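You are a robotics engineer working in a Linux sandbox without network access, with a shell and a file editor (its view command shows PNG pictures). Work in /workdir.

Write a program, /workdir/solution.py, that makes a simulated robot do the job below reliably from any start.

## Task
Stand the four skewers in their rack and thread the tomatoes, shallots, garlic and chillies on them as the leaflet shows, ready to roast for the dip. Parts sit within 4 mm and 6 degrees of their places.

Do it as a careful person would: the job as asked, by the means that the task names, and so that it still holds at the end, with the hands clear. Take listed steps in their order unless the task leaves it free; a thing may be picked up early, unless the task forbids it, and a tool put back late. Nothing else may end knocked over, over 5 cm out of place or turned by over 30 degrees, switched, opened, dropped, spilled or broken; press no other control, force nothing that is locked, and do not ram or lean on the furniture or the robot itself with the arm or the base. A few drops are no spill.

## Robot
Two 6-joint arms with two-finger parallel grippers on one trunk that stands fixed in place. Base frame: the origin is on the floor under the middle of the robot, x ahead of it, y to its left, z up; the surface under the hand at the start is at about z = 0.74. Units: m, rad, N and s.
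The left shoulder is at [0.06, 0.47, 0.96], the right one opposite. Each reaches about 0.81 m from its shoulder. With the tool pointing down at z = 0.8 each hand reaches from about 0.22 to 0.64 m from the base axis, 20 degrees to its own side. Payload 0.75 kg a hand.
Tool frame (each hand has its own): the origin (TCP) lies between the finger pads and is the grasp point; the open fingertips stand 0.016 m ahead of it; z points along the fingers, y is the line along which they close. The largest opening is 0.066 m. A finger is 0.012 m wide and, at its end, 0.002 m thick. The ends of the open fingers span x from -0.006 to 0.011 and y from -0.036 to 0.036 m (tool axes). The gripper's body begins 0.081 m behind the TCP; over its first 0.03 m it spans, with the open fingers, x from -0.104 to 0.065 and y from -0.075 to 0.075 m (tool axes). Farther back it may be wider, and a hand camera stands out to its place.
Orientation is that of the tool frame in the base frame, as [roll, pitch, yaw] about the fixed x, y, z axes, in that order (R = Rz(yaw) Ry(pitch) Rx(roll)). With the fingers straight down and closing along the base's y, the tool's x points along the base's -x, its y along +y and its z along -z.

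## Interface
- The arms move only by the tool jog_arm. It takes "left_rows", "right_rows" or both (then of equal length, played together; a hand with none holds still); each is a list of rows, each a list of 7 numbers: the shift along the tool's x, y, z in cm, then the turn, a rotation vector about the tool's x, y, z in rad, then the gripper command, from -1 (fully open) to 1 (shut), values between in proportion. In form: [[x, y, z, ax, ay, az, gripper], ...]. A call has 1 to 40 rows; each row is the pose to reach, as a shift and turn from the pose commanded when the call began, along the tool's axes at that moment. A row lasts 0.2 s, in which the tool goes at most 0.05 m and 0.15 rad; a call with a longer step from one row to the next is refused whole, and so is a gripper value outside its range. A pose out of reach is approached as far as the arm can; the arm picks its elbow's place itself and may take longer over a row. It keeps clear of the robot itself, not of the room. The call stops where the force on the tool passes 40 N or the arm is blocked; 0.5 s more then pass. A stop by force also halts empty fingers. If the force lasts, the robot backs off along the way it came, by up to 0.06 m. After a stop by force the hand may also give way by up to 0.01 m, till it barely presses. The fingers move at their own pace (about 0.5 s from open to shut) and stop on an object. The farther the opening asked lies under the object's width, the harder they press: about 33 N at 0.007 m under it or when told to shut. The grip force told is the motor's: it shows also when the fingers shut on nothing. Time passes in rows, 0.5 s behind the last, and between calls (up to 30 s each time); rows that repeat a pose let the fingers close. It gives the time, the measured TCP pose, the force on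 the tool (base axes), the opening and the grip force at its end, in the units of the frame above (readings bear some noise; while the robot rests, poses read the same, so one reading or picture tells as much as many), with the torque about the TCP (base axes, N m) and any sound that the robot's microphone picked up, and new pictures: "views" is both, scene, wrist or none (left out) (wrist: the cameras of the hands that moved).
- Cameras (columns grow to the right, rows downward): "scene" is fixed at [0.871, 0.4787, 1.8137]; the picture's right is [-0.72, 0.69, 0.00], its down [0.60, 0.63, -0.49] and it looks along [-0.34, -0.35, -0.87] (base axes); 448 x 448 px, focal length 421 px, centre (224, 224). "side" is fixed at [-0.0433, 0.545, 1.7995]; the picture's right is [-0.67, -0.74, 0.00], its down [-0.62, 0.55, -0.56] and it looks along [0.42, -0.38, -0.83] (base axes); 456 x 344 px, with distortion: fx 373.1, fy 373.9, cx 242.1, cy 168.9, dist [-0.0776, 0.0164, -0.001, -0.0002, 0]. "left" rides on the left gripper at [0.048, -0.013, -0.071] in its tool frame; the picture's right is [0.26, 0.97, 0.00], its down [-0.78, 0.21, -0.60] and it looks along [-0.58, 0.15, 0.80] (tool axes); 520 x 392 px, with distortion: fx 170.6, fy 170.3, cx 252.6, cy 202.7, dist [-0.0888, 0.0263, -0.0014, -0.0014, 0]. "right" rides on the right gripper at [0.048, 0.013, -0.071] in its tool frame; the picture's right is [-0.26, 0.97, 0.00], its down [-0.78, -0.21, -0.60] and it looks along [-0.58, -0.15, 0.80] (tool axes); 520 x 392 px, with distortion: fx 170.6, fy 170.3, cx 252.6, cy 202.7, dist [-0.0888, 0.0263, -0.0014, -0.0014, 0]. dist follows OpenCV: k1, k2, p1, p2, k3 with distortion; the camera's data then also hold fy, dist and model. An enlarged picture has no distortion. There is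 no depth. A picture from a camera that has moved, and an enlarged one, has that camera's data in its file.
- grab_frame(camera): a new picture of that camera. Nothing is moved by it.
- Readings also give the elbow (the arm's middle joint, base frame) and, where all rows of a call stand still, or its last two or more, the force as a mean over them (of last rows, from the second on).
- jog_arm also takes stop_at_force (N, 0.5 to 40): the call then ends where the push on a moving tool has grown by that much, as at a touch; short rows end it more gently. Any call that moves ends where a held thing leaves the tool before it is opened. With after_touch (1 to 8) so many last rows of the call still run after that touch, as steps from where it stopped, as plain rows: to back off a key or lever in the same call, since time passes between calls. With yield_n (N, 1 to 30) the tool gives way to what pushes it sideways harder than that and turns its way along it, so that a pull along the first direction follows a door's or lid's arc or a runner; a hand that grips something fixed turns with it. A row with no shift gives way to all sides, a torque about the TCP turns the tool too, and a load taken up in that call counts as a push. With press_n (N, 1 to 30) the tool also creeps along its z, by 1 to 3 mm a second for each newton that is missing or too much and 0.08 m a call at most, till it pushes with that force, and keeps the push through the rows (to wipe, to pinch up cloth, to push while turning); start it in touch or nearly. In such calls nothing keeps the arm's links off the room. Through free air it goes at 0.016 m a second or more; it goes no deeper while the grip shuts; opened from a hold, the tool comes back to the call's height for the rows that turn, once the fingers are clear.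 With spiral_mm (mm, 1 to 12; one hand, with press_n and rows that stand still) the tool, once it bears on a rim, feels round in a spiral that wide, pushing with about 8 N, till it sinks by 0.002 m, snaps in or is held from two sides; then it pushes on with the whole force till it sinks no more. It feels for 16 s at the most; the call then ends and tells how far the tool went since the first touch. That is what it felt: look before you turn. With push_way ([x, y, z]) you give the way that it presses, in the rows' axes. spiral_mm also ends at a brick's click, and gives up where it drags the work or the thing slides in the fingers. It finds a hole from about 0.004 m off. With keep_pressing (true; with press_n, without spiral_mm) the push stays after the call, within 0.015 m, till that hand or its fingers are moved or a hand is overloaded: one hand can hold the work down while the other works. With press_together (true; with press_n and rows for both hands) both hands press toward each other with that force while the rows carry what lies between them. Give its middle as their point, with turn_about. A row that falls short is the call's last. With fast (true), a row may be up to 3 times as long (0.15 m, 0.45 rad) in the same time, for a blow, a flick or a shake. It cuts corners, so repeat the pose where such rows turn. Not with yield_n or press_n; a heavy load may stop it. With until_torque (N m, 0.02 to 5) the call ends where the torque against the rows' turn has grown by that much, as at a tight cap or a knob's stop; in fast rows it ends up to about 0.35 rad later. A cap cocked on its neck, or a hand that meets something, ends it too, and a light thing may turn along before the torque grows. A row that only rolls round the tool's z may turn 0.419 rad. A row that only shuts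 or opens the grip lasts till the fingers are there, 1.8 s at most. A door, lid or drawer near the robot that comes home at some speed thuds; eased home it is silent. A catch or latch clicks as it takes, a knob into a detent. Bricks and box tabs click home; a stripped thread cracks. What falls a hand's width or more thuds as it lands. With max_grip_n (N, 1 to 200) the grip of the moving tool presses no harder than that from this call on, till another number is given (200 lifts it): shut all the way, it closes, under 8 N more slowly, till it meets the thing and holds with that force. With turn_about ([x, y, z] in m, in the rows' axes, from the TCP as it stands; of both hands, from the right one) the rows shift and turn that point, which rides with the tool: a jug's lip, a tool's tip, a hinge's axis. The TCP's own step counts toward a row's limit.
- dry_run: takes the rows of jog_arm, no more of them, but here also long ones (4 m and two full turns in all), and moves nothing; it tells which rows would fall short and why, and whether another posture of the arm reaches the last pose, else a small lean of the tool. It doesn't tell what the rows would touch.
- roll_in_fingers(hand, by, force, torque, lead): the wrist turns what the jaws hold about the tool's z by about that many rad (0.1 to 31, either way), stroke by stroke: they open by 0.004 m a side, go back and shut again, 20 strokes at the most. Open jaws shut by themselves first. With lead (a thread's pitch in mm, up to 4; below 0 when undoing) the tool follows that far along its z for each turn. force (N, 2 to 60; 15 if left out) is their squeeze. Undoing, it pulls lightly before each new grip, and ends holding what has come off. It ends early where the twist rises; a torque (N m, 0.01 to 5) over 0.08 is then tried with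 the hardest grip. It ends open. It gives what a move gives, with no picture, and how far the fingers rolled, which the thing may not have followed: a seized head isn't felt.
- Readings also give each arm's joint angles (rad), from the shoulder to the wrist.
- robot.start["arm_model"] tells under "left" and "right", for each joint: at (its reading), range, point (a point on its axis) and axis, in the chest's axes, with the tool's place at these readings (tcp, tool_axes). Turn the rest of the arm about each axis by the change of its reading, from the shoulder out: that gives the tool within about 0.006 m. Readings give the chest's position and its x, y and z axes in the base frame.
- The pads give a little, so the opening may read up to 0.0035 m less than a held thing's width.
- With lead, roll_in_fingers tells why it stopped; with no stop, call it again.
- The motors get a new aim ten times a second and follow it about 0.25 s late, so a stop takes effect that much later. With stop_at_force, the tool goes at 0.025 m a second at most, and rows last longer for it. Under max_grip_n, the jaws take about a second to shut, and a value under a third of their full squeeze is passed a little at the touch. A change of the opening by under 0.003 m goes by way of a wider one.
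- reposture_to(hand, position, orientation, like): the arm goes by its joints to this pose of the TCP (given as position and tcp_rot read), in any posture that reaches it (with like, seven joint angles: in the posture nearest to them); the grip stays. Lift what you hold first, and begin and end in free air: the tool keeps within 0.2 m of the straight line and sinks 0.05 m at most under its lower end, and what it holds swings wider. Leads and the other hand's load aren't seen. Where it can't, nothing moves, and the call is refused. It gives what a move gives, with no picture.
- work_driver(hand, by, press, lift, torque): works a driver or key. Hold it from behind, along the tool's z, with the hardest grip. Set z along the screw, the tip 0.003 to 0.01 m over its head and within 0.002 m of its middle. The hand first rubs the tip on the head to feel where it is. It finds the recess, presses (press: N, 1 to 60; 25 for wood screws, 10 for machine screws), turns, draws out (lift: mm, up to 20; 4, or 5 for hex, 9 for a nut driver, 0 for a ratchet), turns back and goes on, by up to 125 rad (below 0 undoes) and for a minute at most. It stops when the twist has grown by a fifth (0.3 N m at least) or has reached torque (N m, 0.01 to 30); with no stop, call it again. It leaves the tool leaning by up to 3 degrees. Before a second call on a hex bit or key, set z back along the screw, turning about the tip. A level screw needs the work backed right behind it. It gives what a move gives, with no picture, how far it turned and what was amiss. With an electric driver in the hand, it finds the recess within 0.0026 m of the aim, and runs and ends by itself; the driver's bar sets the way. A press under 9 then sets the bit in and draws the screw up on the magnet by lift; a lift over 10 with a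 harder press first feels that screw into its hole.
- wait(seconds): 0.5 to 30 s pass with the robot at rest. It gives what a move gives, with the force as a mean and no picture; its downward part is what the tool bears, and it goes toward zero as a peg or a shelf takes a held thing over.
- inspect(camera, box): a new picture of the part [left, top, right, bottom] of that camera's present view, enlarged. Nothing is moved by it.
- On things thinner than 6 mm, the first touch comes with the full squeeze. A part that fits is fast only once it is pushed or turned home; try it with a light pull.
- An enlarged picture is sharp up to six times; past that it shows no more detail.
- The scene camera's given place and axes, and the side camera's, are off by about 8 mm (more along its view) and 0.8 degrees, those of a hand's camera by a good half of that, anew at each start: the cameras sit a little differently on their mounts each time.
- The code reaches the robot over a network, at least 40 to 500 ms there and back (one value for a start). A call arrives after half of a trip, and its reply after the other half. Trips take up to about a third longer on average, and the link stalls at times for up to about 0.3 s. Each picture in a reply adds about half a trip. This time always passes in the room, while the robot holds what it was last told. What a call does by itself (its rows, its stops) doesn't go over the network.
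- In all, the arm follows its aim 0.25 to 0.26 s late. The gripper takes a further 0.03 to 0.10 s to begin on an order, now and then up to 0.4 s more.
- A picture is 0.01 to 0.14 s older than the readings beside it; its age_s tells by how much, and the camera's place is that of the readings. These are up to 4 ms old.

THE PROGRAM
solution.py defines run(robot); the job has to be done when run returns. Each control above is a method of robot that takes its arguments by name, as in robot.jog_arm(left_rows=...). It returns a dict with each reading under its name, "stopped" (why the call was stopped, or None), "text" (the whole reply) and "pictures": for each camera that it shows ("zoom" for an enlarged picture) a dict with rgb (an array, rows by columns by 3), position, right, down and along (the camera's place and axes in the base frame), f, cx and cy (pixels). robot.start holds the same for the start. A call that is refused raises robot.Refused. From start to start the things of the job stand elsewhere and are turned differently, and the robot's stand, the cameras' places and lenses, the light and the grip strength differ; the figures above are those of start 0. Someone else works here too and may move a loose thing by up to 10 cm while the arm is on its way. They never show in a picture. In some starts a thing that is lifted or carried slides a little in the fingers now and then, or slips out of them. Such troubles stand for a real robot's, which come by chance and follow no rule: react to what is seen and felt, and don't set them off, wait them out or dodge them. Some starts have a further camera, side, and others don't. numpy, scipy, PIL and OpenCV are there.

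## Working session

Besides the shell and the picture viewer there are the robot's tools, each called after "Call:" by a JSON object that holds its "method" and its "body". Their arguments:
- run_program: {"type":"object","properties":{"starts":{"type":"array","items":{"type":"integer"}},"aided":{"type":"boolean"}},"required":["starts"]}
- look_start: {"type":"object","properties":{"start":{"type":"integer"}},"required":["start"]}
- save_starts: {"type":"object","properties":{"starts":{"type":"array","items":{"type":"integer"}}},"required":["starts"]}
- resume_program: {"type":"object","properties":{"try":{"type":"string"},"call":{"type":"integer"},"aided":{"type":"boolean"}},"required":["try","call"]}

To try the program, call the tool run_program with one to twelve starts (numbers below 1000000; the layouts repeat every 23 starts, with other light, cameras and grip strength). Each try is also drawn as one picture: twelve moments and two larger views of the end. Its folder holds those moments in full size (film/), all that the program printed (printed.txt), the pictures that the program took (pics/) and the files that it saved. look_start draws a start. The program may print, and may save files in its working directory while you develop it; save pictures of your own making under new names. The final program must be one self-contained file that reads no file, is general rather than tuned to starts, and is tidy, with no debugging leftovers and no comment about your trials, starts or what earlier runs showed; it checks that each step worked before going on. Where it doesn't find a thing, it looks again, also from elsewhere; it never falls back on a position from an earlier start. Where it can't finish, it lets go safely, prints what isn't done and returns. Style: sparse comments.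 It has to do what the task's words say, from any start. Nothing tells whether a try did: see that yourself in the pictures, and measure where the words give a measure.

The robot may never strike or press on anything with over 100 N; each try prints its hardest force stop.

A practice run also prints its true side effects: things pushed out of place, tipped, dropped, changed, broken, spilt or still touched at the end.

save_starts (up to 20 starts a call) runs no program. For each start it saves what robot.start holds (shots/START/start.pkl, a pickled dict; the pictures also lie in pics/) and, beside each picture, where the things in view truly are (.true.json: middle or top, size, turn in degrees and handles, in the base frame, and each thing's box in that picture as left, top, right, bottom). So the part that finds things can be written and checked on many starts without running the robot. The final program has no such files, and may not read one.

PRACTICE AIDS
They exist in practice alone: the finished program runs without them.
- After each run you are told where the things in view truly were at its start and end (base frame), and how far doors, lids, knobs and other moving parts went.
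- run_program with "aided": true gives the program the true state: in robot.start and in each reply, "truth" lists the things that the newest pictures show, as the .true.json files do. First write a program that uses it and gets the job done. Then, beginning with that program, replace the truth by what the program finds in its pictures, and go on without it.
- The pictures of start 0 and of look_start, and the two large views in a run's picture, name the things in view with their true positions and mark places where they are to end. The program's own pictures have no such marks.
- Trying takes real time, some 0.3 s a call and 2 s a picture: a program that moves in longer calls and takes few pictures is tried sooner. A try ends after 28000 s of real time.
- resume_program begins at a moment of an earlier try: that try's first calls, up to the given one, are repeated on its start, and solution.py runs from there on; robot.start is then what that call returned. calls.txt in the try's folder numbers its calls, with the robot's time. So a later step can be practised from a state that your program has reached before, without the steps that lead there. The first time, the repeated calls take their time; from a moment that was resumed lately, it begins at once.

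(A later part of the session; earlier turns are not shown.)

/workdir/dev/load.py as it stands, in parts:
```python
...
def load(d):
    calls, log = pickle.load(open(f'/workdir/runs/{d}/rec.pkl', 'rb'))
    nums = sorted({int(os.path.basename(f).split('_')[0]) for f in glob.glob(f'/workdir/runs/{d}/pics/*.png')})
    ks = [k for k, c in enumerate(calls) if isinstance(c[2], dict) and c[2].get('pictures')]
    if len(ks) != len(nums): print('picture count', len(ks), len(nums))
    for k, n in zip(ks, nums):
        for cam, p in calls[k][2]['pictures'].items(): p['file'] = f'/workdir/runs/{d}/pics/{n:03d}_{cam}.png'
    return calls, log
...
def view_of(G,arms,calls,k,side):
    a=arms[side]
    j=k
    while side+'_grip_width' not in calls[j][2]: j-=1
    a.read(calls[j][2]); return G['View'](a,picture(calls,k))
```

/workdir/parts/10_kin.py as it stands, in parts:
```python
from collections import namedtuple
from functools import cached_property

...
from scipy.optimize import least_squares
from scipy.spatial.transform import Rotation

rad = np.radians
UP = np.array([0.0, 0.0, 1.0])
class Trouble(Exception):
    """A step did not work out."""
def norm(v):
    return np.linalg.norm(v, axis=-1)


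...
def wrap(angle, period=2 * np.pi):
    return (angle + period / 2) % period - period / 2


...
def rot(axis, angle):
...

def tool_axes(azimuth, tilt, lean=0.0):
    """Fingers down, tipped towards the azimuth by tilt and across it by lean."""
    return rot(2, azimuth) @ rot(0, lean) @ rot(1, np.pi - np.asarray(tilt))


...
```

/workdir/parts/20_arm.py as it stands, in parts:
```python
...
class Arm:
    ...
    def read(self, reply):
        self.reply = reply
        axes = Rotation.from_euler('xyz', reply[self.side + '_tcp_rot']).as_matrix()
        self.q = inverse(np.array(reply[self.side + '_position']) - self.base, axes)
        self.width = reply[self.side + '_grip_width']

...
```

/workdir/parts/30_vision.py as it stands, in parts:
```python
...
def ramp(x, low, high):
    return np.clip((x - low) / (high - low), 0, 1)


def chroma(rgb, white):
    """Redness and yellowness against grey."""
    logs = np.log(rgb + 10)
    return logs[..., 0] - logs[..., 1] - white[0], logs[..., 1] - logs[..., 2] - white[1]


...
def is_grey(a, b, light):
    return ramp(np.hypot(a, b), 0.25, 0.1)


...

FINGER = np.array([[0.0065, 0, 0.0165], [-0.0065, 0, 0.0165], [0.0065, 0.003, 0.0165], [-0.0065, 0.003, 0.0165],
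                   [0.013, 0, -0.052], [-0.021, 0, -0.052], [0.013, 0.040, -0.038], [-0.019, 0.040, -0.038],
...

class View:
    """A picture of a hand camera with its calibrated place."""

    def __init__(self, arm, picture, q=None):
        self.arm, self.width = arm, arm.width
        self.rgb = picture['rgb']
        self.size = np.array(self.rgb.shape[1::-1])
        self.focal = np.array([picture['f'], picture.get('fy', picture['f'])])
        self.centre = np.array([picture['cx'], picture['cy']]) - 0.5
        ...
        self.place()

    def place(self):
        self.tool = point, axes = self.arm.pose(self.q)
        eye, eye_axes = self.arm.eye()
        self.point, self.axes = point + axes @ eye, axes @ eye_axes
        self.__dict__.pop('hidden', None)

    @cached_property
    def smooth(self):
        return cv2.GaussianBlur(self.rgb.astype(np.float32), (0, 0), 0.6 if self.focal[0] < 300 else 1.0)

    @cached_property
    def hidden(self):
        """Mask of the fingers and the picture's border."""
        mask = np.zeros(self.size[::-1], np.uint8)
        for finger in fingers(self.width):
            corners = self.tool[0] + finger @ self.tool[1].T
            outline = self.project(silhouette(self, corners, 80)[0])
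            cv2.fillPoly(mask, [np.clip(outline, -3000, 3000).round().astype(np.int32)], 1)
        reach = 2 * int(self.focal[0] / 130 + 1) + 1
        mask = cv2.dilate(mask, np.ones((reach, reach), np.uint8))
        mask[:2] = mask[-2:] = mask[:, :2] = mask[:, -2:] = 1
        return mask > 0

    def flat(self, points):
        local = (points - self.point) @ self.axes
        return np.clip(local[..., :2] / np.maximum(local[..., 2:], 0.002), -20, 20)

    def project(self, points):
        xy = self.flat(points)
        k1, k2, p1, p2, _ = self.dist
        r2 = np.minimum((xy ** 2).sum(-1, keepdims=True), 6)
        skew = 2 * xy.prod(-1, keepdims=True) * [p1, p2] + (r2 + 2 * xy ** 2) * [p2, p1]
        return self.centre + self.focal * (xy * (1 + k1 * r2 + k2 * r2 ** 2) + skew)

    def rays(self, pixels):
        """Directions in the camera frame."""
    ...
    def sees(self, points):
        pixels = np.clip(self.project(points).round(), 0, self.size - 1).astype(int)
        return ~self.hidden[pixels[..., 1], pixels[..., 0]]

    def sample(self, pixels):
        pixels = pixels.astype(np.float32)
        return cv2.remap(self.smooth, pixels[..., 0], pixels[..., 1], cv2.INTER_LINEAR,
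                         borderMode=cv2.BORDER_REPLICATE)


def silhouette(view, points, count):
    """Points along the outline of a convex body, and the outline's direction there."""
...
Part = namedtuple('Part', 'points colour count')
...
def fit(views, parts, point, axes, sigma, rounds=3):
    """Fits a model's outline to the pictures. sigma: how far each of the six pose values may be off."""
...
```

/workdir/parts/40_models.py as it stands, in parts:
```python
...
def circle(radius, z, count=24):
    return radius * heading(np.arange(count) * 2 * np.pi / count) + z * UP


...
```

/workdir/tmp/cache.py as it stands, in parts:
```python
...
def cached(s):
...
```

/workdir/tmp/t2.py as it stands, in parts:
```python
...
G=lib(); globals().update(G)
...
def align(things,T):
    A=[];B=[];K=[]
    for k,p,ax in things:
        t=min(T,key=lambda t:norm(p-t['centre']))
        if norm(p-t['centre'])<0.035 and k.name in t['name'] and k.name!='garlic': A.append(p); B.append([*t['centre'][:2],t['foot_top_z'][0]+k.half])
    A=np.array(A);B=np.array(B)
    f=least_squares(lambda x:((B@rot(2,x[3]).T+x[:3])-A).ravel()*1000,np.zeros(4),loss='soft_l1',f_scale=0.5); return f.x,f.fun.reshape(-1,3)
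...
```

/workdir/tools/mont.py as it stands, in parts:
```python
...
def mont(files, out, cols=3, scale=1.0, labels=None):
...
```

View /workdir/tmp/a.png

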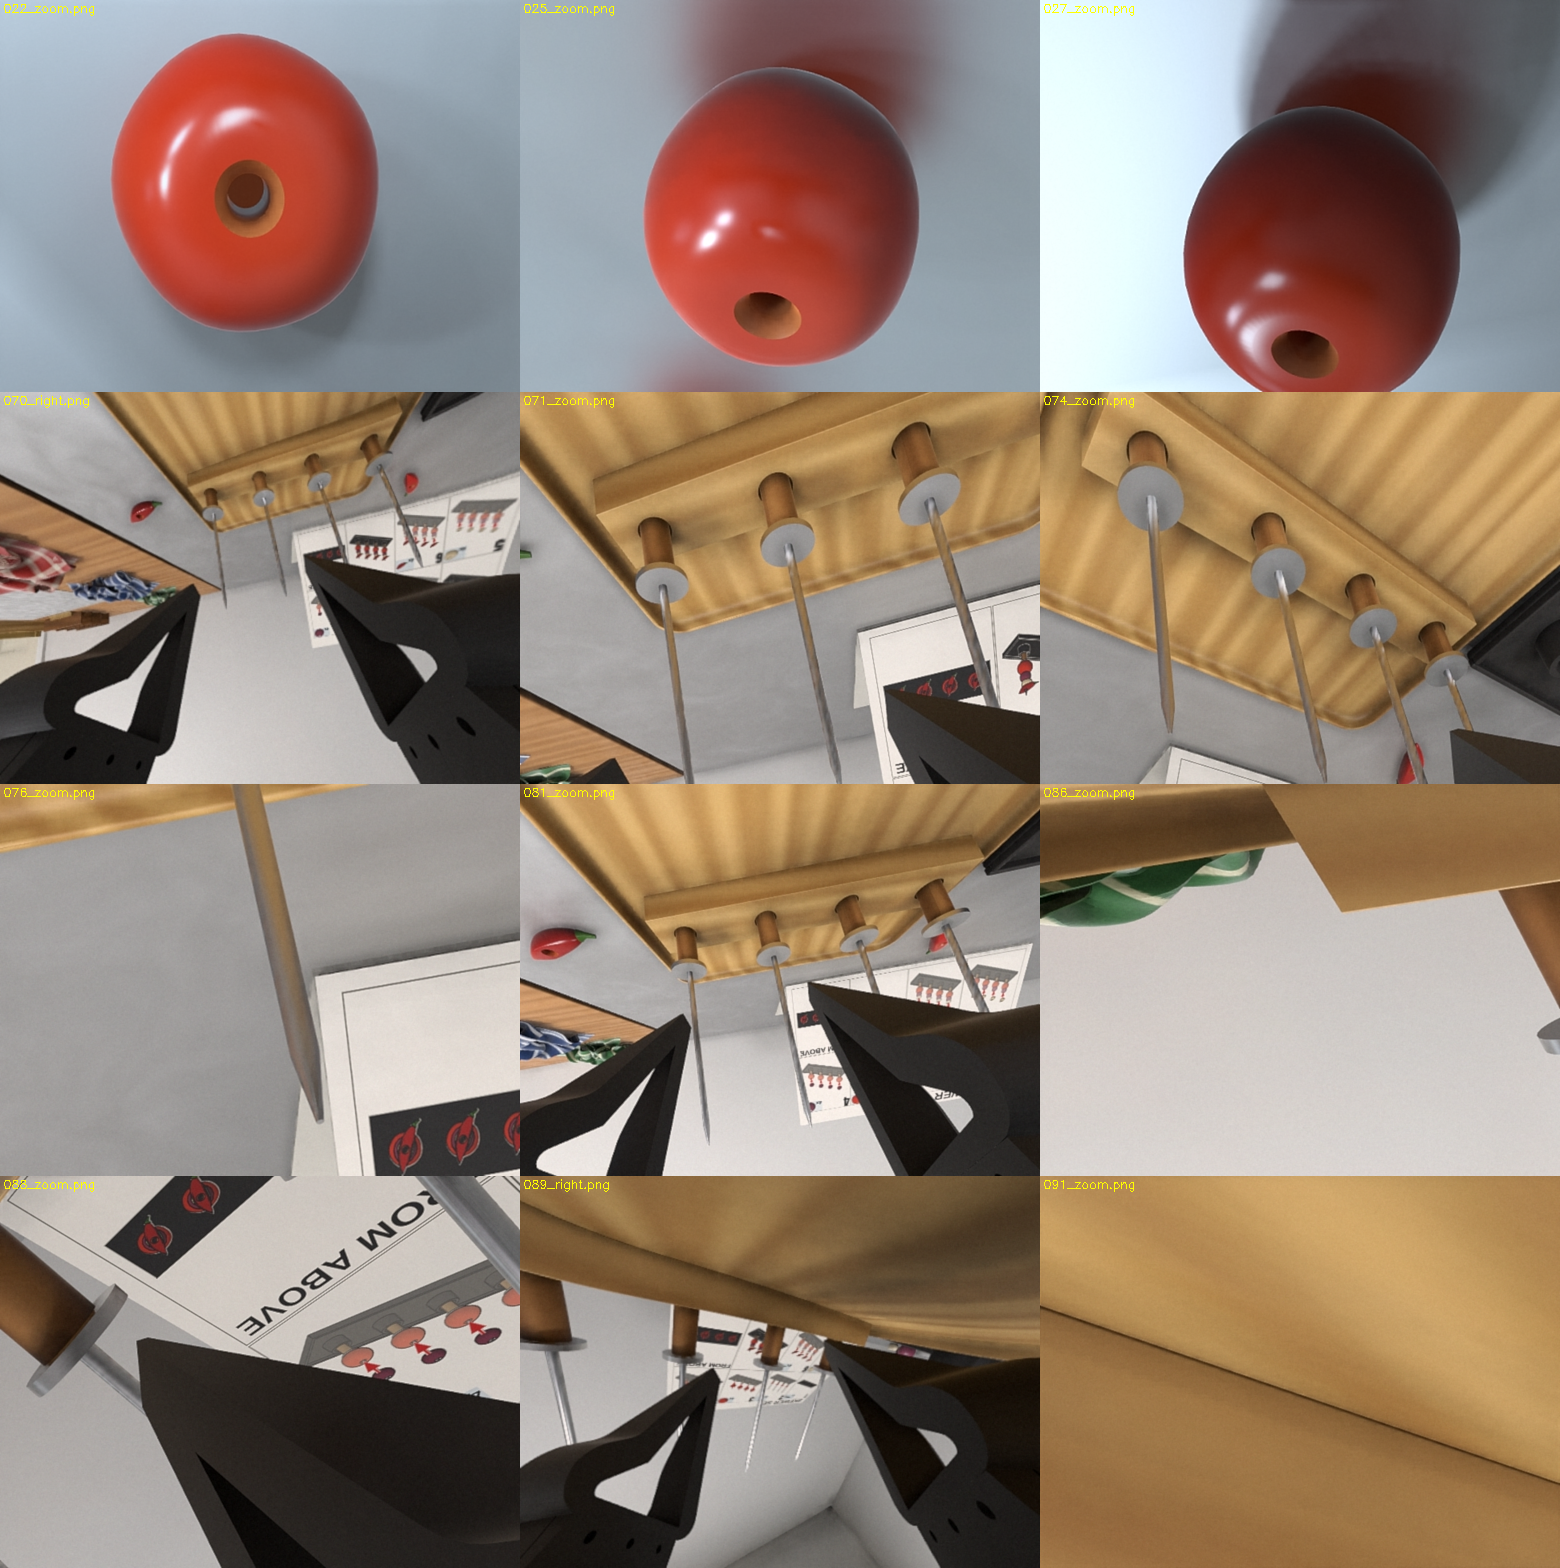

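```bash
cd /workdir/runs/010_start9/pics && python - <<'EOF'
import sys; sys.path.insert(0,'/workdir/tools'); from mont import mont
import cv2,numpy as np
fs=['001_left','002_zoom','004_zoom','007_zoom','009_zoom','011_zoom','014_zoom','016_zoom','018_zoom']
mont([((cv2.imread(f+'.png')/255.)**0.6*255).astype(np.uint8) for f in fs],'/workdir/tmp/a.png',3,1.0,fs)
EOF
```

```text
(no output)
```

View /workdir/tmp/a.png

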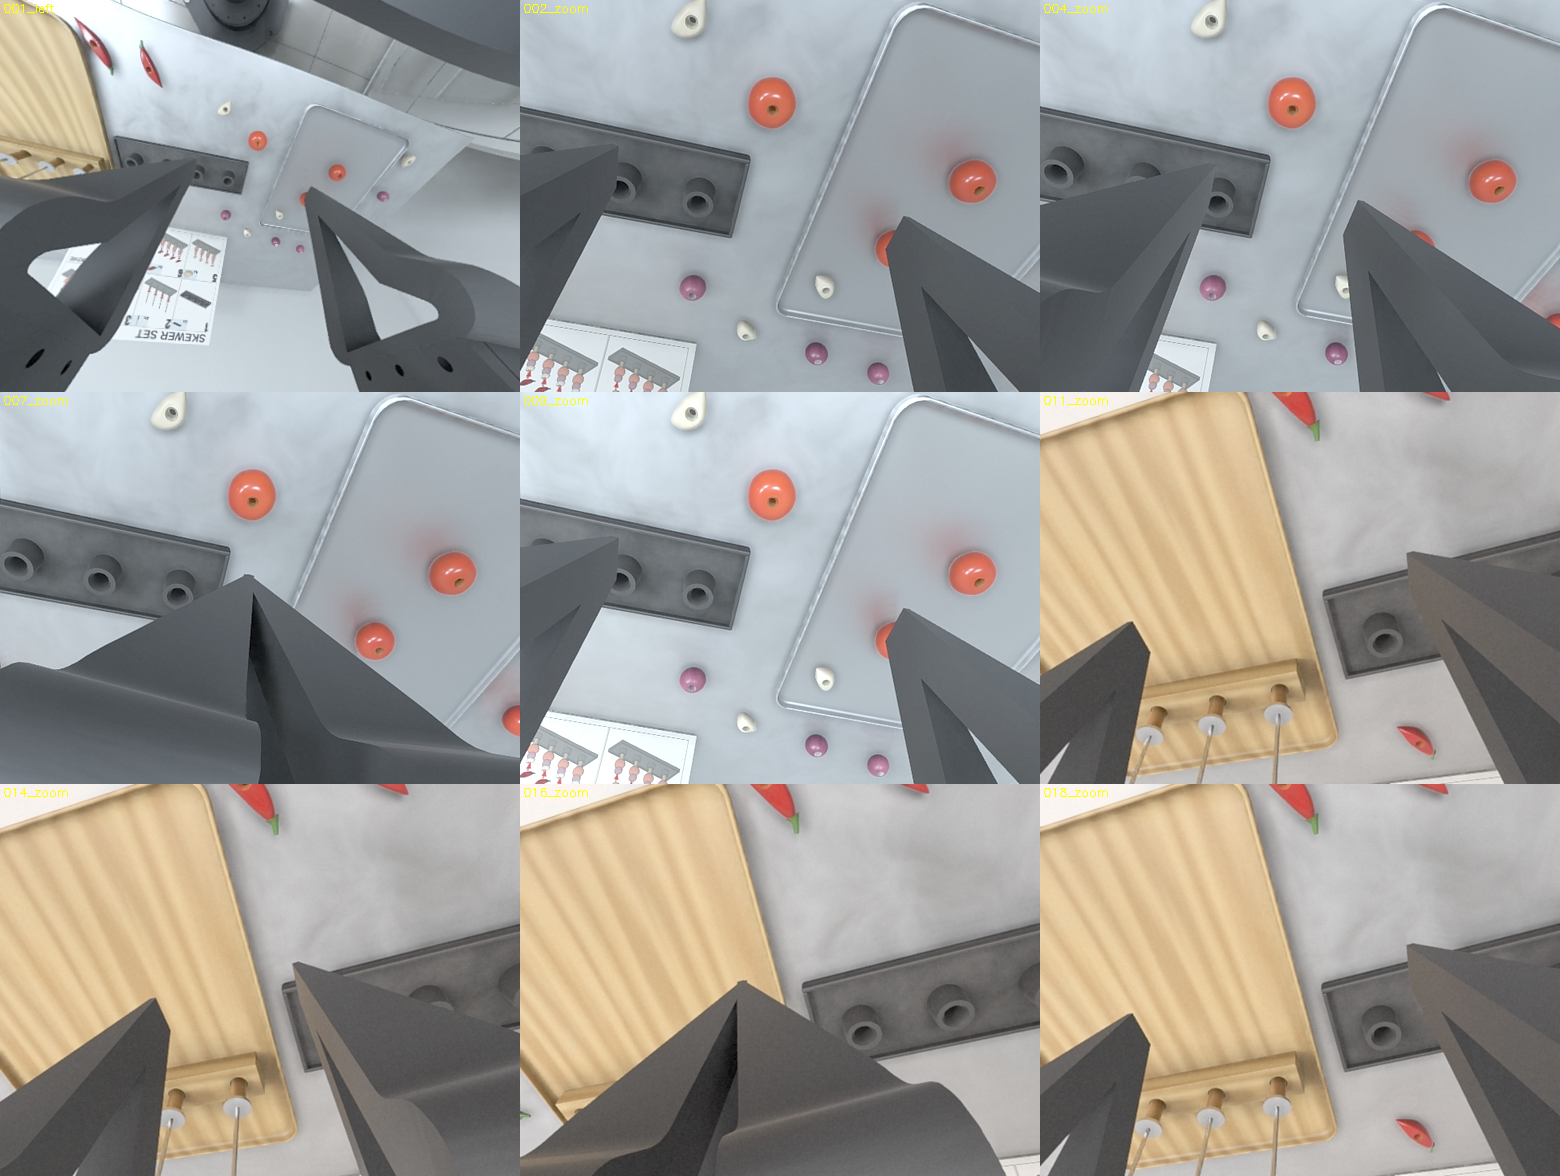

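```bash
cd /workdir && cat > parts/42_fixtures.py <<'EOF'


def slab(length, width, low, high, corner=0.001):
    ring = circle(corner, 0, 16)
    ring = ring + np.sign(ring + [1e-9, 2e-9, 0]) * [length / 2 - corner, width / 2 - corner, 0]
    return np.r_[ring + low * UP, ring + high * UP]


def cylinder(radius, low, high):
    return np.r_[circle(radius, low), circle(radius, high)]


RACK_SIZE, TRAY_SIZE, HOLDER_SIZE = np.array([[0.29, 0.09], [0.34, 0.26], [0.22, 0.036]])
RACK_RIM, TRAY_RIM, HOLDER_TOP, SOCKET_TOP = 0.010, 0.012, 0.027, 0.032
SOCKETS = np.array([-1.5, -0.5, 0.5, 1.5])[:, None] * [0.07, 0, 0]
SLOTS = np.array([-1.5, -0.5, 0.5, 1.5])[:, None] * [0.06, 0, 0]
RACK_PLATE = Part(slab(*RACK_SIZE, 0.001, RACK_RIM), is_darker, 120)
RACK_RINGS = [Part(circle(radius, SOCKET_TOP) + socket, None, 24) for socket in SOCKETS for radius in (0.0125, 0.008)]

LENGTH, GUARD = 0.162, 0.047
HANDLE = Part(cylinder(0.0065, 0.022, GUARD - 0.003), is_brown, 24)
DISC = Part(cylinder(0.012, GUARD - 0.002, GUARD), is_grey, 30)
SHAFT = Part(np.r_[cylinder(0.002, GUARD + 0.004, LENGTH - 0.012), circle(0.0003, LENGTH)], None, 80)
EOF
cat > parts/55_layout.py <<'EOF'


CELL = 0.003
GRID = np.stack(np.meshgrid(np.arange(0.15, 0.85, CELL), np.arange(-0.65, 0.85, CELL), [0.0], indexing='ij'), -1)[:, :, 0]
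Place = namedtuple('Place', 'point yaw')


def plan_view(views, height, feature):
    """A map of some feature of the pictures, as it lies at that height."""
    points = GRID + height * UP
    total, weights = np.zeros((2,) + GRID.shape[:2])
    for view in views:
        weight = view.sees(points) * (view.point[2] - height) ** 2 / norm(points - view.point) ** 6
        weight *= (points - view.point) @ view.axes[:, 2] > 0.03
        rgb = view.sample(view.project(points))
        total += weight * feature(*chroma(rgb, view.arm.white), rgb.mean(-1) / np.median(view.rgb[:200]))
        weights += weight
    return (total / (weights + 1e-3)).astype(np.float32)


def match(image, template, angles, allowed=True):
    """Where a template, given as a function of its own x and y, fits a map best."""
    steps = np.arange(-75, 76) * CELL
    offsets = np.stack(np.meshgrid(steps, steps, [0.0], indexing='ij'), -1)[:, :, 0]
    best = -np.inf, None
    for angle in angles:
        kernel = template((offsets @ rot(2, angle))[..., :2]).astype(np.float32)
        scores = cv2.filter2D(image, -1, kernel, borderType=cv2.BORDER_CONSTANT) * allowed
        if scores.max() > best[0]:
            best = scores.max(), Place(GRID[np.unravel_index(scores.argmax(), scores.shape)] + TABLE * UP, angle)
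    return best


def outside(points, size):
    """Distance of points outside a centred rectangle; negative within."""
    gaps = np.abs(points[..., :2]) - size / 2
    return norm(np.maximum(gaps, 0)) + np.minimum(gaps.max(-1), 0)


def band(size, inner, outer):
    def template(points):
        gap = outside(points, size)
        plus = (gap > inner[0]) & (gap <= inner[1])
        minus = (gap > outer[0]) & (gap <= outer[1]) & ~plus
        return plus / plus.sum() - minus / minus.sum()
    return template


def beyond(place, size, points):
    return outside((points - place.point) @ rot(2, place.yaw), size)


def find_rack(views):
    dark = plan_view(views, TABLE + RACK_RIM / 2, lambda a, b, light: ramp(light, 0.6, 0.4) * is_grey(a, b, light))
    score, place = match(dark, band(RACK_SIZE, (-0.05, 0), (0, 0.02)), rad(np.arange(0, 180, 3)))
    result = fit(views, [RACK_PLATE], place.point, rot(2, place.yaw), [0.004, 0.004, 0.001, 0.002, 0.002, 0.03])
    if score < 0.4 or result.score < 0.4:
        raise Trouble('the rack was not found')
    return Place(result.point, yaw_of(result.axes))


def yaw_of(axes):
    return np.arctan2(axes[1, 0] - axes[0, 1], axes[0, 0] + axes[1, 1])


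def find_trays(views):
    """The wooden board and the steel tray."""
    def lines(a, b, light):
        return np.minimum(norm(np.stack(np.gradient(np.log(light + 0.1)), -1)), 0.1) * 10

    angles = rad(np.arange(-90, 90, 2))
    wood = plan_view(views, TABLE + TRAY_RIM / 2, is_wood)
    score, board = match(wood, band(TRAY_SIZE, (-0.05, 0), (0, 0.02)), angles)
    edges = plan_view(views, TABLE + TRAY_RIM / 2, lines)
    clear = beyond(board, TRAY_SIZE, GRID) > 0.12
    other, tray = match(edges, band(TRAY_SIZE, (-0.009, 0.001), (-0.03, 0.015)), angles, clear)
    if score < 0.4 or other < 0.12:
        raise Trouble('the board or the tray was not found')
    return board, tray


def find_holder(views, board):
    """The skewers' holder, by their grey guards against the wood."""
    def guards(points):
        gaps = norm(points[..., None, :] - SLOTS[:, :2]).min(-1)
        return (gaps < 0.011) / (gaps < 0.011).sum() - 0.5 * (gaps < 0.024) / (gaps < 0.024).sum()

    grey = plan_view(views, TABLE + PLATE + GUARD, lambda a, b, light: is_grey(a, b, light) * ramp(light, 0.4, 0.6))
    angles = board.yaw + np.pi / 2 + rad(np.arange(-12, 13, 2))
    score, holder = match(grey, guards, angles, beyond(board, TRAY_SIZE, GRID) < -0.06)
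    if score < 0.1:
        raise Trouble('the skewers were not found')
    return holder
EOF
cat > tmp/t5.py <<'EOF'
import sys,time; sys.path.insert(0,'tmp'); from cache import *
from t2 import align
om=match
def m2(*a):
    r=om(*a); print('%.2f'%r[0],end=' '); return r
G['match']=m2
for s in STARTS:
    calls,log,arms,T,views,things=cached(s); x,e=align(things,T); t0=time.time()
    rack=find_rack(views); board,tray=find_trays(views); holder=find_holder(views,board)
    tr=[t for t in T if t['name']=='skewer rack'][0]; tp=rot(2,x[3])@[*tr['centre'][:2],0.74]+x[:3]
    sk=np.array([t['centre'] for t in T if t['name']=='skewer']); sk=sk@rot(2,x[3]).T+x[:3]
    hs=holder.point+SLOTS@rot(2,holder.yaw).T
    print(s,'%.1fs'%(time.time()-t0),'rack',np.round((rack.point-tp)*1000,1),'%.1f'%np.degrees(wrap(rack.yaw-rad(tr['yaw'])-x[3],np.pi)),'sk',np.round([norm((sk-h)[:,:2]).min()*1000 for h in hs],1),'hold in board',np.round((holder.point-board.point)@rot(2,board.yaw),3)[:2],'%.0f'%np.degrees(holder.yaw-board.yaw),'tray',np.round(tray.point[:2],3),'%.0f'%np.degrees(tray.yaw))
EOF
time python tmp/t5.py
```

```text
0.76 0.83 0.40 0.71 0 5.0s rack [0.5 0.4 2.8] 0.5 sk [1.5 1.  1.6 3.5] hold in board [ 0.069 -0.001] 88 tray [0.456 0.37 ] 0
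0.62 0.88 0.41 0.71 2 4.8s rack [-0.3  0.4  1.4] -0.3 sk [2.  1.1 1.2 0.8] hold in board [ 0.067 -0.   ] 90 tray [0.456 0.328] 2
0.78 0.84 0.42 0.77 3 4.8s rack [-0.4 -0.   1.1] 0.4 sk [1.9 1.1 0.4 0.7] hold in board [0.069 0.002] 90 tray [0.465 0.37 ] 0
0.74 0.88 0.37 0.78 5 4.9s rack [ 0.1 -0.5 -0.2] 0.1 sk [1.3 0.4 0.5 2.2] hold in board [0.069 0.001] 90 tray [0.51  0.424] 0
0.85 0.87 0.43 0.77 8 4.7s rack [ 0.2 -0.2  1.1] 0.0 sk [1.4 1.2 1.1 1. ] hold in board [0.069 0.   ] 90 tray [0.459 0.469] 0
0.81 0.86 0.41 0.79 12 4.9s rack [ 0.8  0.6 -1.5] 0.4 sk [1.1 0.7 0.3 0.8] hold in board [ 0.069 -0.001] 90 tray [0.501 0.37 ] 0
0.76 0.88 0.40 0.74 14 4.8s rack [ 0.6  0.4 -0.1] -0.1 sk [1.4 1.5 1.7 1.5] hold in board [ 0.069 -0.002] 90 tray [0.462 0.325] 0
0.81 0.85 0.41 0.69 18 4.8s rack [ 0.5 -0.6  3.9] -0.3 sk [2.1 2.6 2.2 2.7] hold in board [0.069 0.   ] 90 tray [0.459 0.469] 0
real	0m41.010s
user	0m43.045s
sys	0m0.808s
```

```bash
cd /workdir && cat > tmp/t6.py <<'EOF'
import sys; sys.path.insert(0,'dev'); from load import *
for s in (0,2,3,5,8,12,14,18):
    calls,log=load(f'011_start{s}'); T0=calls[0][2]['truth']; seen=set()
    tags={l[2]:(l[0],l[1]) for l in log}
    last={}
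    for k,c in enumerate(calls):
        r=c[2]
        if not isinstance(r,dict): continue
        for t in r.get('truth') or []:
            same=[o for o in T0 if o['name']==t['name']]
            if not same: continue
            d=min(np.linalg.norm(np.array(o['centre'])-t['centre']) for o in same)
            key=(t['name'],tuple(t['centre']))
            if d>0.004 and key not in seen and t['name']!='garlic clove':
                seen.add(key); j=k
                while 'left_position' not in calls[j][2]: j-=1
                print(s,k,tags.get(k),calls[j][2]['clock'],t['name'],t['centre'],t['yaw'],'%.3f'%d,calls[j][2]['left_position'],calls[j][2]['right_position'])
EOF
python tmp/t6.py | cut -c1-200 | head -50
```

```text
0 49 ('right', 'chilli_full') 93.2 skewer [0.514, -0.297, 0.826] -96.0 0.009 [0.2503, 0.4701, 1.0774] [0.3659, -0.3504, 0.8447]
3 83 ('left', 'shallot_full') 167.3 shallot [0.28, 0.171, 0.753] 6.0 0.085 [0.3515, 0.1983, 0.8418] [0.2523, -0.4675, 1.0772]
8 97 ('left', 'garlic clove_full') 204.9 skewer rack [0.488, 0.133, 0.756] -90.0 0.020 [0.4076, 0.2998, 0.845] [0.2498, -0.469, 1.0778]
8 98 ('left', 'garlic clove') 204.9 skewer rack [0.493, 0.125, 0.756] -90.0 0.030 [0.4076, 0.2998, 0.845] [0.2498, -0.469, 1.0778]
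```

```bash
cd /workdir && cat > tmp/t7.py <<'EOF'
import sys,time; sys.path.insert(0,'tmp'); from cache import *
from scipy.optimize import minimize
data=[]
for s in (0,3,12):
    calls,log,arms,T,views,things=cached(s)
    for h,a in arms.items():
        vs=[v for v in views if v.arm is a]
        light=np.max([v.rgb.max(-1) for v in vs],0); data.append((vs[0],light<75,None))
        for l in log:
            if l[0]==h and l[1]=='grip':
                v=view_of(G,arms,calls,l[2],h); data.append((v,v.rgb.max(-1)<70,1))
def shape(p):
    p=np.array(p)/1000
    return np.array([[p[0],p[1],p[2]],[p[3],p[1],p[2]],[p[0],p[4],p[2]],[p[3],p[4],p[2]],
      [p[5],p[6],p[7]],[p[8],p[6],p[7]],[p[9],p[10],p[11]],[p[12],p[10],p[11]],
      [p[9],p[10],-0.062],[p[12],p[10],-0.062],[p[5],p[13],-0.062],[p[8],p[13],-0.062]])
def mask(v,F):
    m=np.zeros(v.size[::-1],np.uint8)
    for side in(1,-1):
        c=v.tool[0]+((F+[0,v.width/2,0])*[1,side,1])@v.tool[1].T
        cv2.fillPoly(m,[(np.clip(v.project(silhouette(v,c,120)[0]),-3000,3000)*8).round().astype(np.int32)],1,shift=3)
    return m>0
def cost(p):
    F=shape(p); c=0
    for v,d,full in data:
        if full is None: continue
        m=mask(v,F)[165:]; d=d[165:]; c+=2*(d&~m).sum()+(m&~d).sum()*0.5
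    return c/len(data)+0.5*((np.array(p)-p0)**2).sum()
p0=np.array([9,0,15,-3,2.5,14,2,-50,-20,14,38,-40,-18,4.])
r=minimize(cost,p0,method='Powell',options=dict(maxfev=1200,xtol=0.05,ftol=1e-4)); print(np.round(r.x,1),r.fun,cost(p0))
F=shape(r.x); print(np.round(F*1000,1).tolist()); ims=[]
for v,d,full in data[1:5]+data[6:8]:
    im=((v.rgb[...,::-1]/255.)**0.6*255).astype(np.uint8).copy()
    cv2.drawContours(im,cv2.findContours(mask(v,F).astype(np.uint8),cv2.RETR_LIST,cv2.CHAIN_APPROX_NONE)[0],-1,(0,255,0),1); ims.append(im)
mont(ims,'tmp/a.png',3,1.0)
EOF
time python tmp/t7.py
```

```text
[ 32.5  29.8  15.4  -1.4   0.4  14.6   6.7 -50.4 -24.4  23.6  24.  -76.3 -30.9   5.7] 11209.95524868269 24159.833333333332
[[32.5, 29.8, 15.4], [-1.4, 29.8, 15.4], [32.5, 0.4, 15.4], [-1.4, 0.4, 15.4], [14.6, 6.7, -50.4], [-24.4, 6.7, -50.4], [23.6, 24.0, -76.3], [-30.9, 24.0, -76.3], [23.6, 24.0, -62.0], [-30.9, 24.0, -62.0], [14.6, 5.7, -62.0], [-24.4, 5.7, -62.0]]
real	0m11.472s
user	0m11.350s
sys	0m0.141s
```

View /workdir/tmp/a.png

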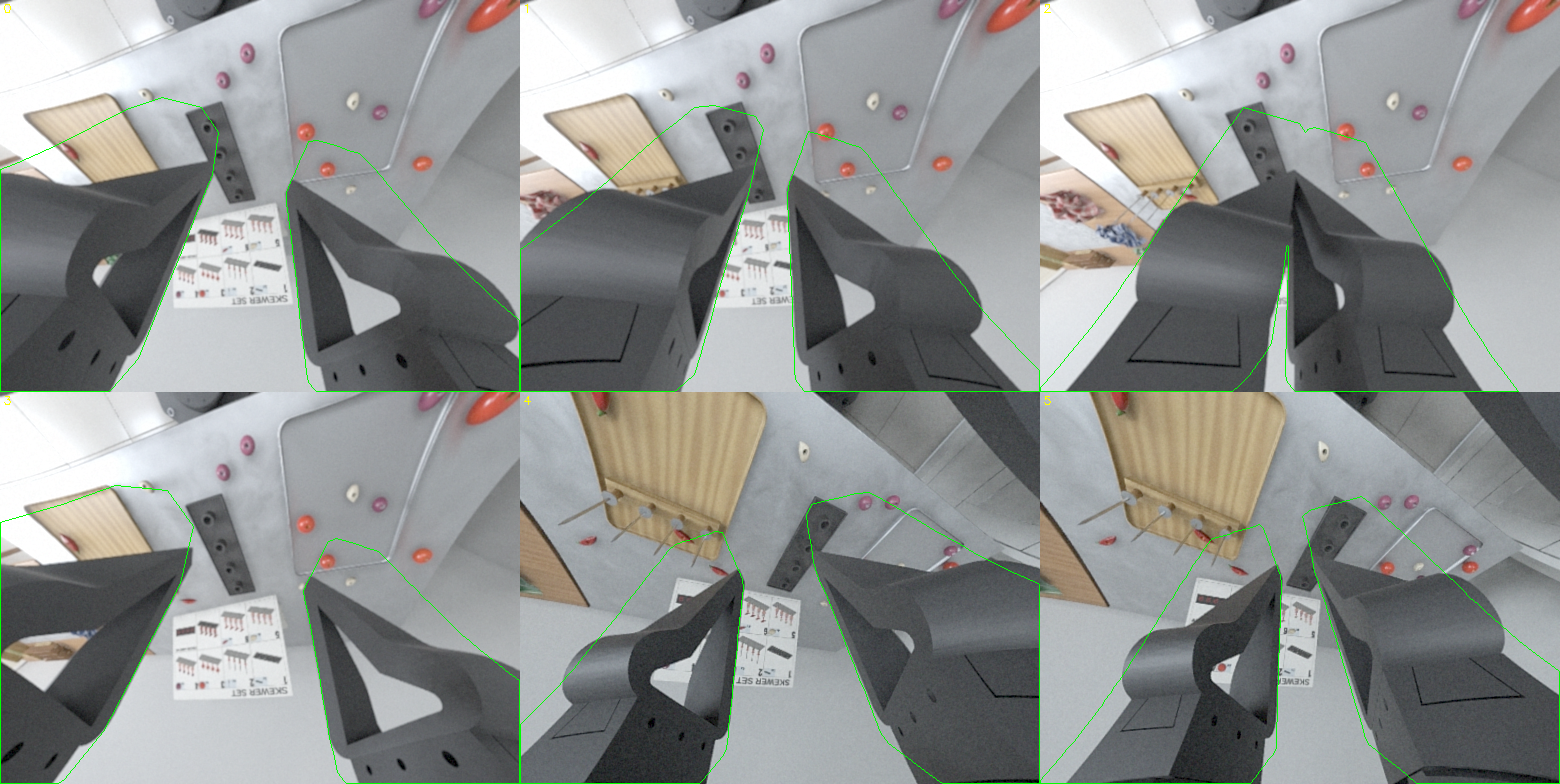

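```bash
cd /workdir && cat > tmp/t7.py <<'EOF'
import sys,time; sys.path.insert(0,'tmp'); from cache import *
from scipy.optimize import minimize
data=[]
for s in (3,12,14):
    calls,log,arms,T,views,things=cached(s)
    for h,a in arms.items():
        vs=[view_of(G,arms,calls,l[2],h) for l in log if l[0]==h and l[1]=='grip']
        for v in vs:
            d=(v.rgb.max(-1)<75).astype(np.uint8); ign=np.zeros(d.shape,bool); ign[:150]=1
            data.append((v,d>0,ign))
def shape(p):
    p=np.array(p)/1000
    blade=np.array([[0.009,0,0.015],[-0.003,0,0.015],[0.009,0.0025,0.015],[-0.003,0.0025,0.015],
      [p[0],p[1],p[2]],[p[3],p[1],p[2]],[p[4],p[5],p[6]],[p[7],p[5],p[6]]])
    kn=np.array([[x,y,z] for x in(p[8],p[9]) for y,z in((p[1],p[2]),(p[10],p[11]),(p[12],p[13]),(p[14],-0.075),(p[15],-0.075))])
    return blade,kn
def mask(v,Fs):
    m=np.zeros(v.size[::-1],np.uint8)
    for side in(1,-1):
      for F in Fs:
        c=v.tool[0]+((F+[0,v.width/2,0])*[1,side,1])@v.tool[1].T
        cv2.fillPoly(m,[(np.clip(v.project(silhouette(v,c,150)[0]),-3000,3000)*8).round().astype(np.int32)],1,shift=3)
    return m>0
def cost(p):
    F=shape(p); c=0
    for v,d,ign in data:
        m=mask(v,F); c+=3*(d&~m&~ign).sum()+(m&~d).sum()*0.5
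    return c/len(data)+3*((np.array(p)-p0)**2).sum()
p0=np.array([13,3,-48,-17,13,25,-30,-13, 14,-20,32,-32,40,-45,30,5.])
r=minimize(cost,p0,method='Powell',options=dict(maxfev=1500,xtol=0.05,ftol=1e-4)); print(np.round(r.x,1),r.fun,cost(p0))
F=shape(r.x); ims=[]
for v,d,full in data[0:6]:
    im=((v.rgb[...,::-1]/255.)**0.6*255).astype(np.uint8).copy()
    cv2.drawContours(im,cv2.findContours(mask(v,F).astype(np.uint8),cv2.RETR_LIST,cv2.CHAIN_APPROX_NONE)[0],-1,(0,255,0),1); ims.append(im)
mont(ims,'tmp/a.png',3,1.0)
EOF
time python tmp/t7.py
```

```text
[ 13.1   4.3 -43.9 -18.1  16.1  28.8 -33.1 -13.   22.2 -21.3  30.1 -38.7  37.1 -42.1  22.7   8.7] 13434.531364987843 22951.645833333332
real	0m17.753s
user	0m17.583s
sys	0m0.119s
```

View /workdir/tmp/a.png

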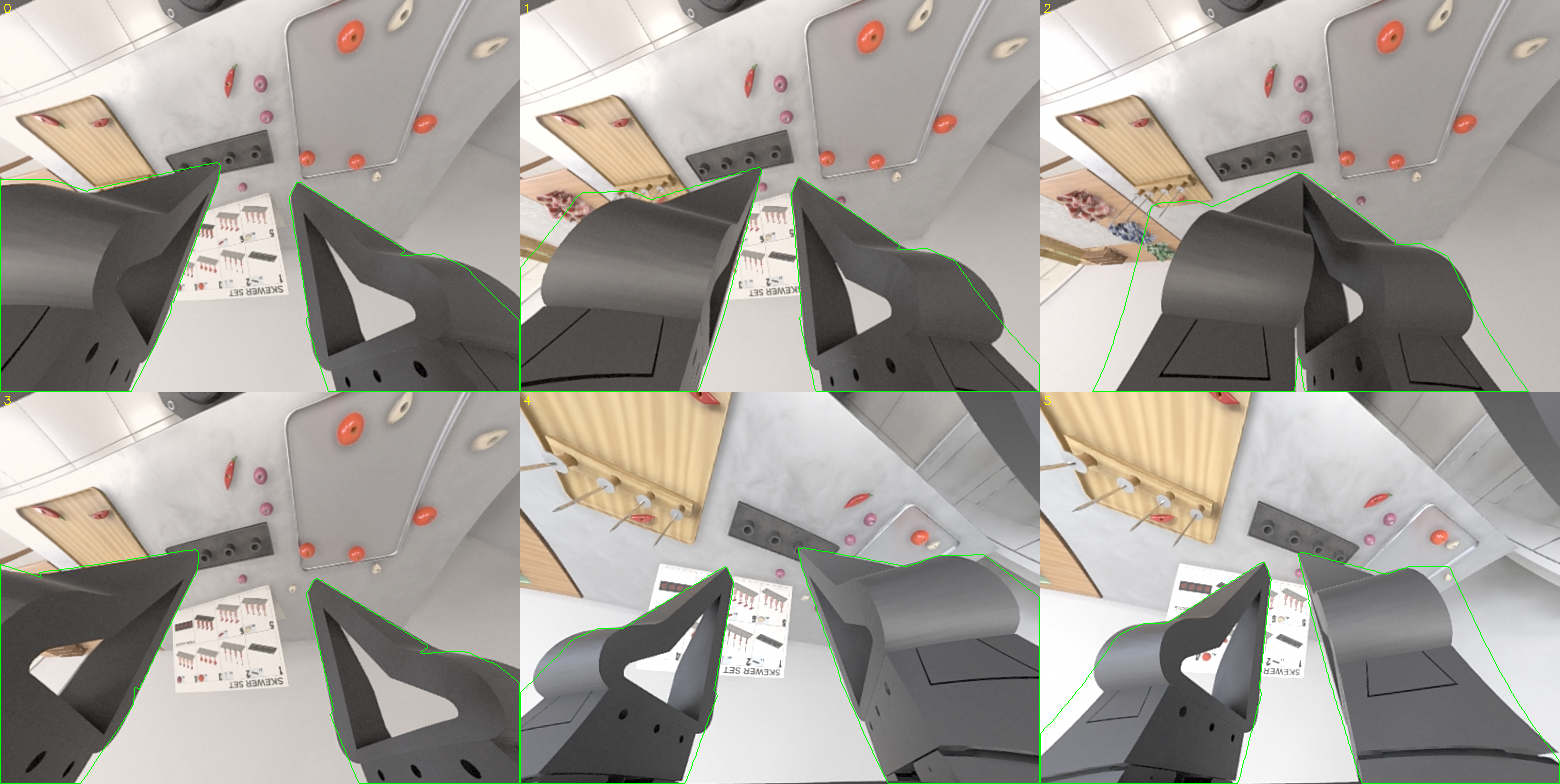

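```bash
cd /workdir && python - <<'EOF'
import re
s=open('parts/30_vision.py').read()
a=s.index('FINGER = np.array'); b=s.index('class View')
s=s[:a]+'''BLADE = np.array([[9, 0, 15], [-3, 0, 15], [9, 2.5, 15], [-3, 2.5, 15],
                  [13, 4, -44], [-18, 4, -44], [16, 29, -33], [-13, 29, -33]]) / 1000
KNUCKLE = np.array([[x, y, z] for x in (22, -21)
                    for y, z in ((4, -44), (30, -38), (38, -42), (23, -75), (8, -75))]) / 1000


def fingers(width):
    return [(piece + [0, width / 2, 0]) * [1, side, 1] for side in (1, -1) for piece in (BLADE, KNUCKLE)]


'''+s[b:]
a=s.index('    @cached_property\n    def hidden'); b=s.index('    def flat(')
s=s[:a]+'''    @cached_property
    def hidden(self):
        """Mask of the fingers and the picture's border."""
        mask = self.shadow([self.tool[0] + piece @ self.tool[1].T for piece in fingers(self.width)])
        mask[:2] = mask[-2:] = mask[:, :2] = mask[:, -2:] = True
        return mask

    def shadow(self, bodies):
        mask = np.zeros(self.size[::-1], np.uint8)
        for body in bodies:
            outline = self.project(silhouette(self, body, 100)[0])
            cv2.fillPoly(mask, [np.clip(outline, -3000, 3000).round().astype(np.int32)], 1)
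        reach = 2 * int(self.focal[0] / 130 + 1) + 1
        return cv2.dilate(mask, np.ones((reach, reach), np.uint8)) > 0

    def without(self, bodies):
        """The same picture with these convex bodies masked as well."""
        view = copy(self)
        view.smooth, view.hidden = self.smooth, self.hidden | self.shadow(bodies)
        return view

'''+s[b:]
open('parts/30_vision.py','w').write(s)
s=open('parts/10_kin.py').read()
s=s.replace("from functools import","from copy import copy\nfrom functools import").replace("from scipy.spatial.transform","from scipy.spatial import ConvexHull\nfrom scipy.spatial.transform")
s=s.replace('''def tool_axes(''','''def yaw_of(axes):
    return np.arctan2(axes[1, 0] - axes[0, 1], axes[0, 0] + axes[1, 1])


def tool_axes(''')
open('parts/10_kin.py','w').write(s)
s=open('parts/55_layout.py').read()
a=s.index('def yaw_of'); b=s.index('def find_trays'); s=s[:a]+s[b:]
open('parts/55_layout.py','w').write(s)
EOF
cat > tmp/t8.py <<'EOF'
import sys,time; sys.path.insert(0,'tmp'); from cache import *
from t2 import align
# learn fixture sizes from the calibrated surveys
D=[]
for s in (3,5,12,14,2):
    calls,log,arms,T,views,things=cached(s); rack=find_rack(views); board,tray=find_trays(views); holder=find_holder(views,board)
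    dz=np.median([p[2]-k.half-TABLE for k,p,ax in things if min(beyond(board,TRAY_SIZE,p),beyond(tray,TRAY_SIZE,p))>0.02])
    D.append((views,rack,board,tray,holder,dz)); print(s,round(dz*1000,1),end='; ')
def scan(name,make,vals,which,sig,near=0.33):
    out=[]
    for v in vals:
        sc=[];zz=[]
        for views,rack,board,tray,holder,dz in D:
            for pl in which(rack,board,tray,holder):
                vs=[w for w in views if norm(w.point-pl.point)<near+0.08]
                f=fit(vs,make(v),pl.point+dz*UP,rot(2,pl.yaw),sig); sc.append(f.score)
        out.append('%s:%.2f'%(v,np.mean(sc)))
    print(name,' '.join(out))
R=lambda r,b,t,h:[r]; S=[.002,.002,.0002,.001,.001,.01]
scan('rim',lambda v:[Part(slab(.29,.09,0.001,v/1000),is_darker,120)],(6,8,10,12,14,16),R,S)
scan('ring',lambda v:[Part(circle(v/1000,.032)+s,None,24) for s in SOCKETS],(6,7,8,9,10,11,12,13,14,15),R,S)
scan('pitch',lambda v:[Part(circle(.008,.032)+s/.07*v/1000,None,24) for s in SOCKETS],(68,69,70,71,72),R,S)
B=lambda r,b,t,h:[b]
scan('board h',lambda v:[Part(slab(.34,.26,0.001,v/1000,.02),is_wood,160)],(6,9,12,15,18,22),B,S,0.45)
scan('board w',lambda v:[Part(slab(.34,v/1000,0.001,.012,.02),is_wood,160)],(250,254,257,260,263),B,S,0.45)
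scan('board l',lambda v:[Part(slab(v/1000,.26,0.001,.012,.02),is_wood,160)],(330,334,337,340,343),B,S,0.45)
H=lambda r,b,t,h:[h]
scan('hold top',lambda v:[Part(slab(.22,.036,v/1000-.0005,v/1000),None,100)],(20,23,25,27,29,32),H,S)
scan('hold w',lambda v:[Part(slab(.22,v/1000,.005,.027),None,100)],(28,32,36,40,44),H,S)
scan('hold l',lambda v:[Part(slab(v/1000,.036,.005,.027),None,100)],(210,215,220,225,230),H,S)
K=lambda r,b,t,h:[Place(h.point+PLATE*UP+rot(2,h.yaw)@s,0) for s in SLOTS]
scan('guard',lambda v:[Part(cylinder(.012,v/1000-.002,v/1000),is_grey,30)],(43,45,46,47,48,49,50,52),K,S)
EOF
time python tmp/t8.py
```

```text
3 0.4; 5 1.2; 12 0.5; 14 1.2; 2 0.6; rim 6:0.85 8:0.97 10:0.99 12:0.98 14:0.82 16:0.59
ring 6:0.58 7:0.63 8:0.75 9:0.85 10:0.66 11:0.66 12:0.71 13:0.61 14:0.77 15:0.79
pitch 68:0.65 69:0.74 70:0.75 71:0.70 72:0.60
board h 6:0.64 9:0.78 12:0.87 15:0.76 18:0.61 22:0.47
board w 250:0.74 254:0.70 257:0.81 260:0.87 263:0.75
board l 330:0.73 334:0.79 337:0.82 340:0.87 343:0.83
hold top 20:0.75 23:0.79 25:0.79 27:0.76 29:0.71 32:0.66
hold w 28:0.57 32:0.66 36:0.71 40:0.56 44:0.63
hold l 210:0.66 215:0.68 220:0.71 225:0.69 230:0.67
guard 43:0.66 45:0.73 46:0.78 47:0.83 48:0.88 49:0.91 50:0.93 52:0.92
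real	1m2.222s
user	1m32.493s
sys	0m1.376s
```

```bash
cd /workdir && python - <<'EOF'
s=open('parts/42_fixtures.py').read()
s=s.replace("0.010, 0.012, 0.027, 0.032","0.0105, 0.012, 0.024, 0.032").replace("(0.0125, 0.008)","(0.0145, 0.009)").replace("0.162, 0.047","0.162, 0.0505")
open('parts/42_fixtures.py','w').write(s)
s=open('parts/55_layout.py').read()
s+='''

def find_leaflet(views):
    """The middle of the leaflet's foot, by its white lower margin."""
    def margin(points):
        along = np.abs(points[..., 1]) < LEAFLET[1] / 2
        plus = along & (np.abs(points[..., 0] - 0.009) < 0.009)
        minus = ~plus & (outside(points - [0.009, 0], np.array([0.018, LEAFLET[1]])) < 0.02) & (points[..., 0] < 0.018)
        return plus / plus.sum() - minus / minus.sum()

    paper = plan_view(views, TABLE, lambda a, b, light: np.log(light + 0.1))
    return match(paper, margin, rad(np.arange(-24, 25, 2)), (GRID[..., 0] > 0.6) & (np.abs(GRID[..., 1]) < 0.35))[1]
'''
open('parts/55_layout.py','w').write(s)
s=open('parts/42_fixtures.py').read()
s=s.replace("RACK_SIZE, TRAY_SIZE, HOLDER_SIZE = np.array([[0.29, 0.09], [0.34, 0.26], [0.22, 0.036]])","RACK_SIZE, TRAY_SIZE, HOLDER_SIZE, LEAFLET = np.array([[0.29, 0.09], [0.34, 0.26], [0.22, 0.036], [0.3, 0.42]])")
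open('parts/42_fixtures.py','w').write(s)
EOF
cat > tmp/t9.py <<'EOF'
import sys,time; sys.path.insert(0,'tmp'); from cache import *
om=match
def m2(*a):
    r=om(*a); print('%.2f'%r[0],end=' '); return r
G['match']=m2
ims=[]
for s in STARTS:
    calls,log,arms,T,views,things=cached(s); L=find_leaflet(views); print(s,np.round(L.point,3),round(np.degrees(L.yaw)))
    v=views[19]; im=v.rgb[...,::-1].copy()
    for lean,c in ((15,(0,0,255)),(25,(0,255,0))):
        top=0.3*np.array([np.sin(rad(lean)),0,np.cos(rad(lean))]); e=np.array([0,.21,0]); t=np.linspace(0,1,20)[:,None]
        P=np.r_[e-2*e*t,-e+top*t,top-e+2*e*t,top+e-top*t]@rot(2,L.yaw).T+L.point
        cv2.polylines(im,[v.project(P).round().astype(np.int32)],1,c)
    ims.append(im)
mont(ims[:6],'tmp/a.png',3,1.0)
EOF
time python tmp/t9.py
```

```text
0.35 0 [ 0.723 -0.029  0.74 ] 6
0.30 2 [ 0.726 -0.071  0.74 ] -4
0.33 3 [ 0.705 -0.071  0.74 ] 10
0.30 5 [0.777 0.076 0.74 ] 2
0.31 8 [0.714 0.082 0.74 ] -6
0.32 12 [ 0.6  -0.14  0.74] 8
0.29 14 [ 0.714 -0.071  0.74 ] -2
0.33 18 [0.711 0.25  0.74 ] -4
real	0m9.319s
user	0m9.294s
sys	0m0.305s
```

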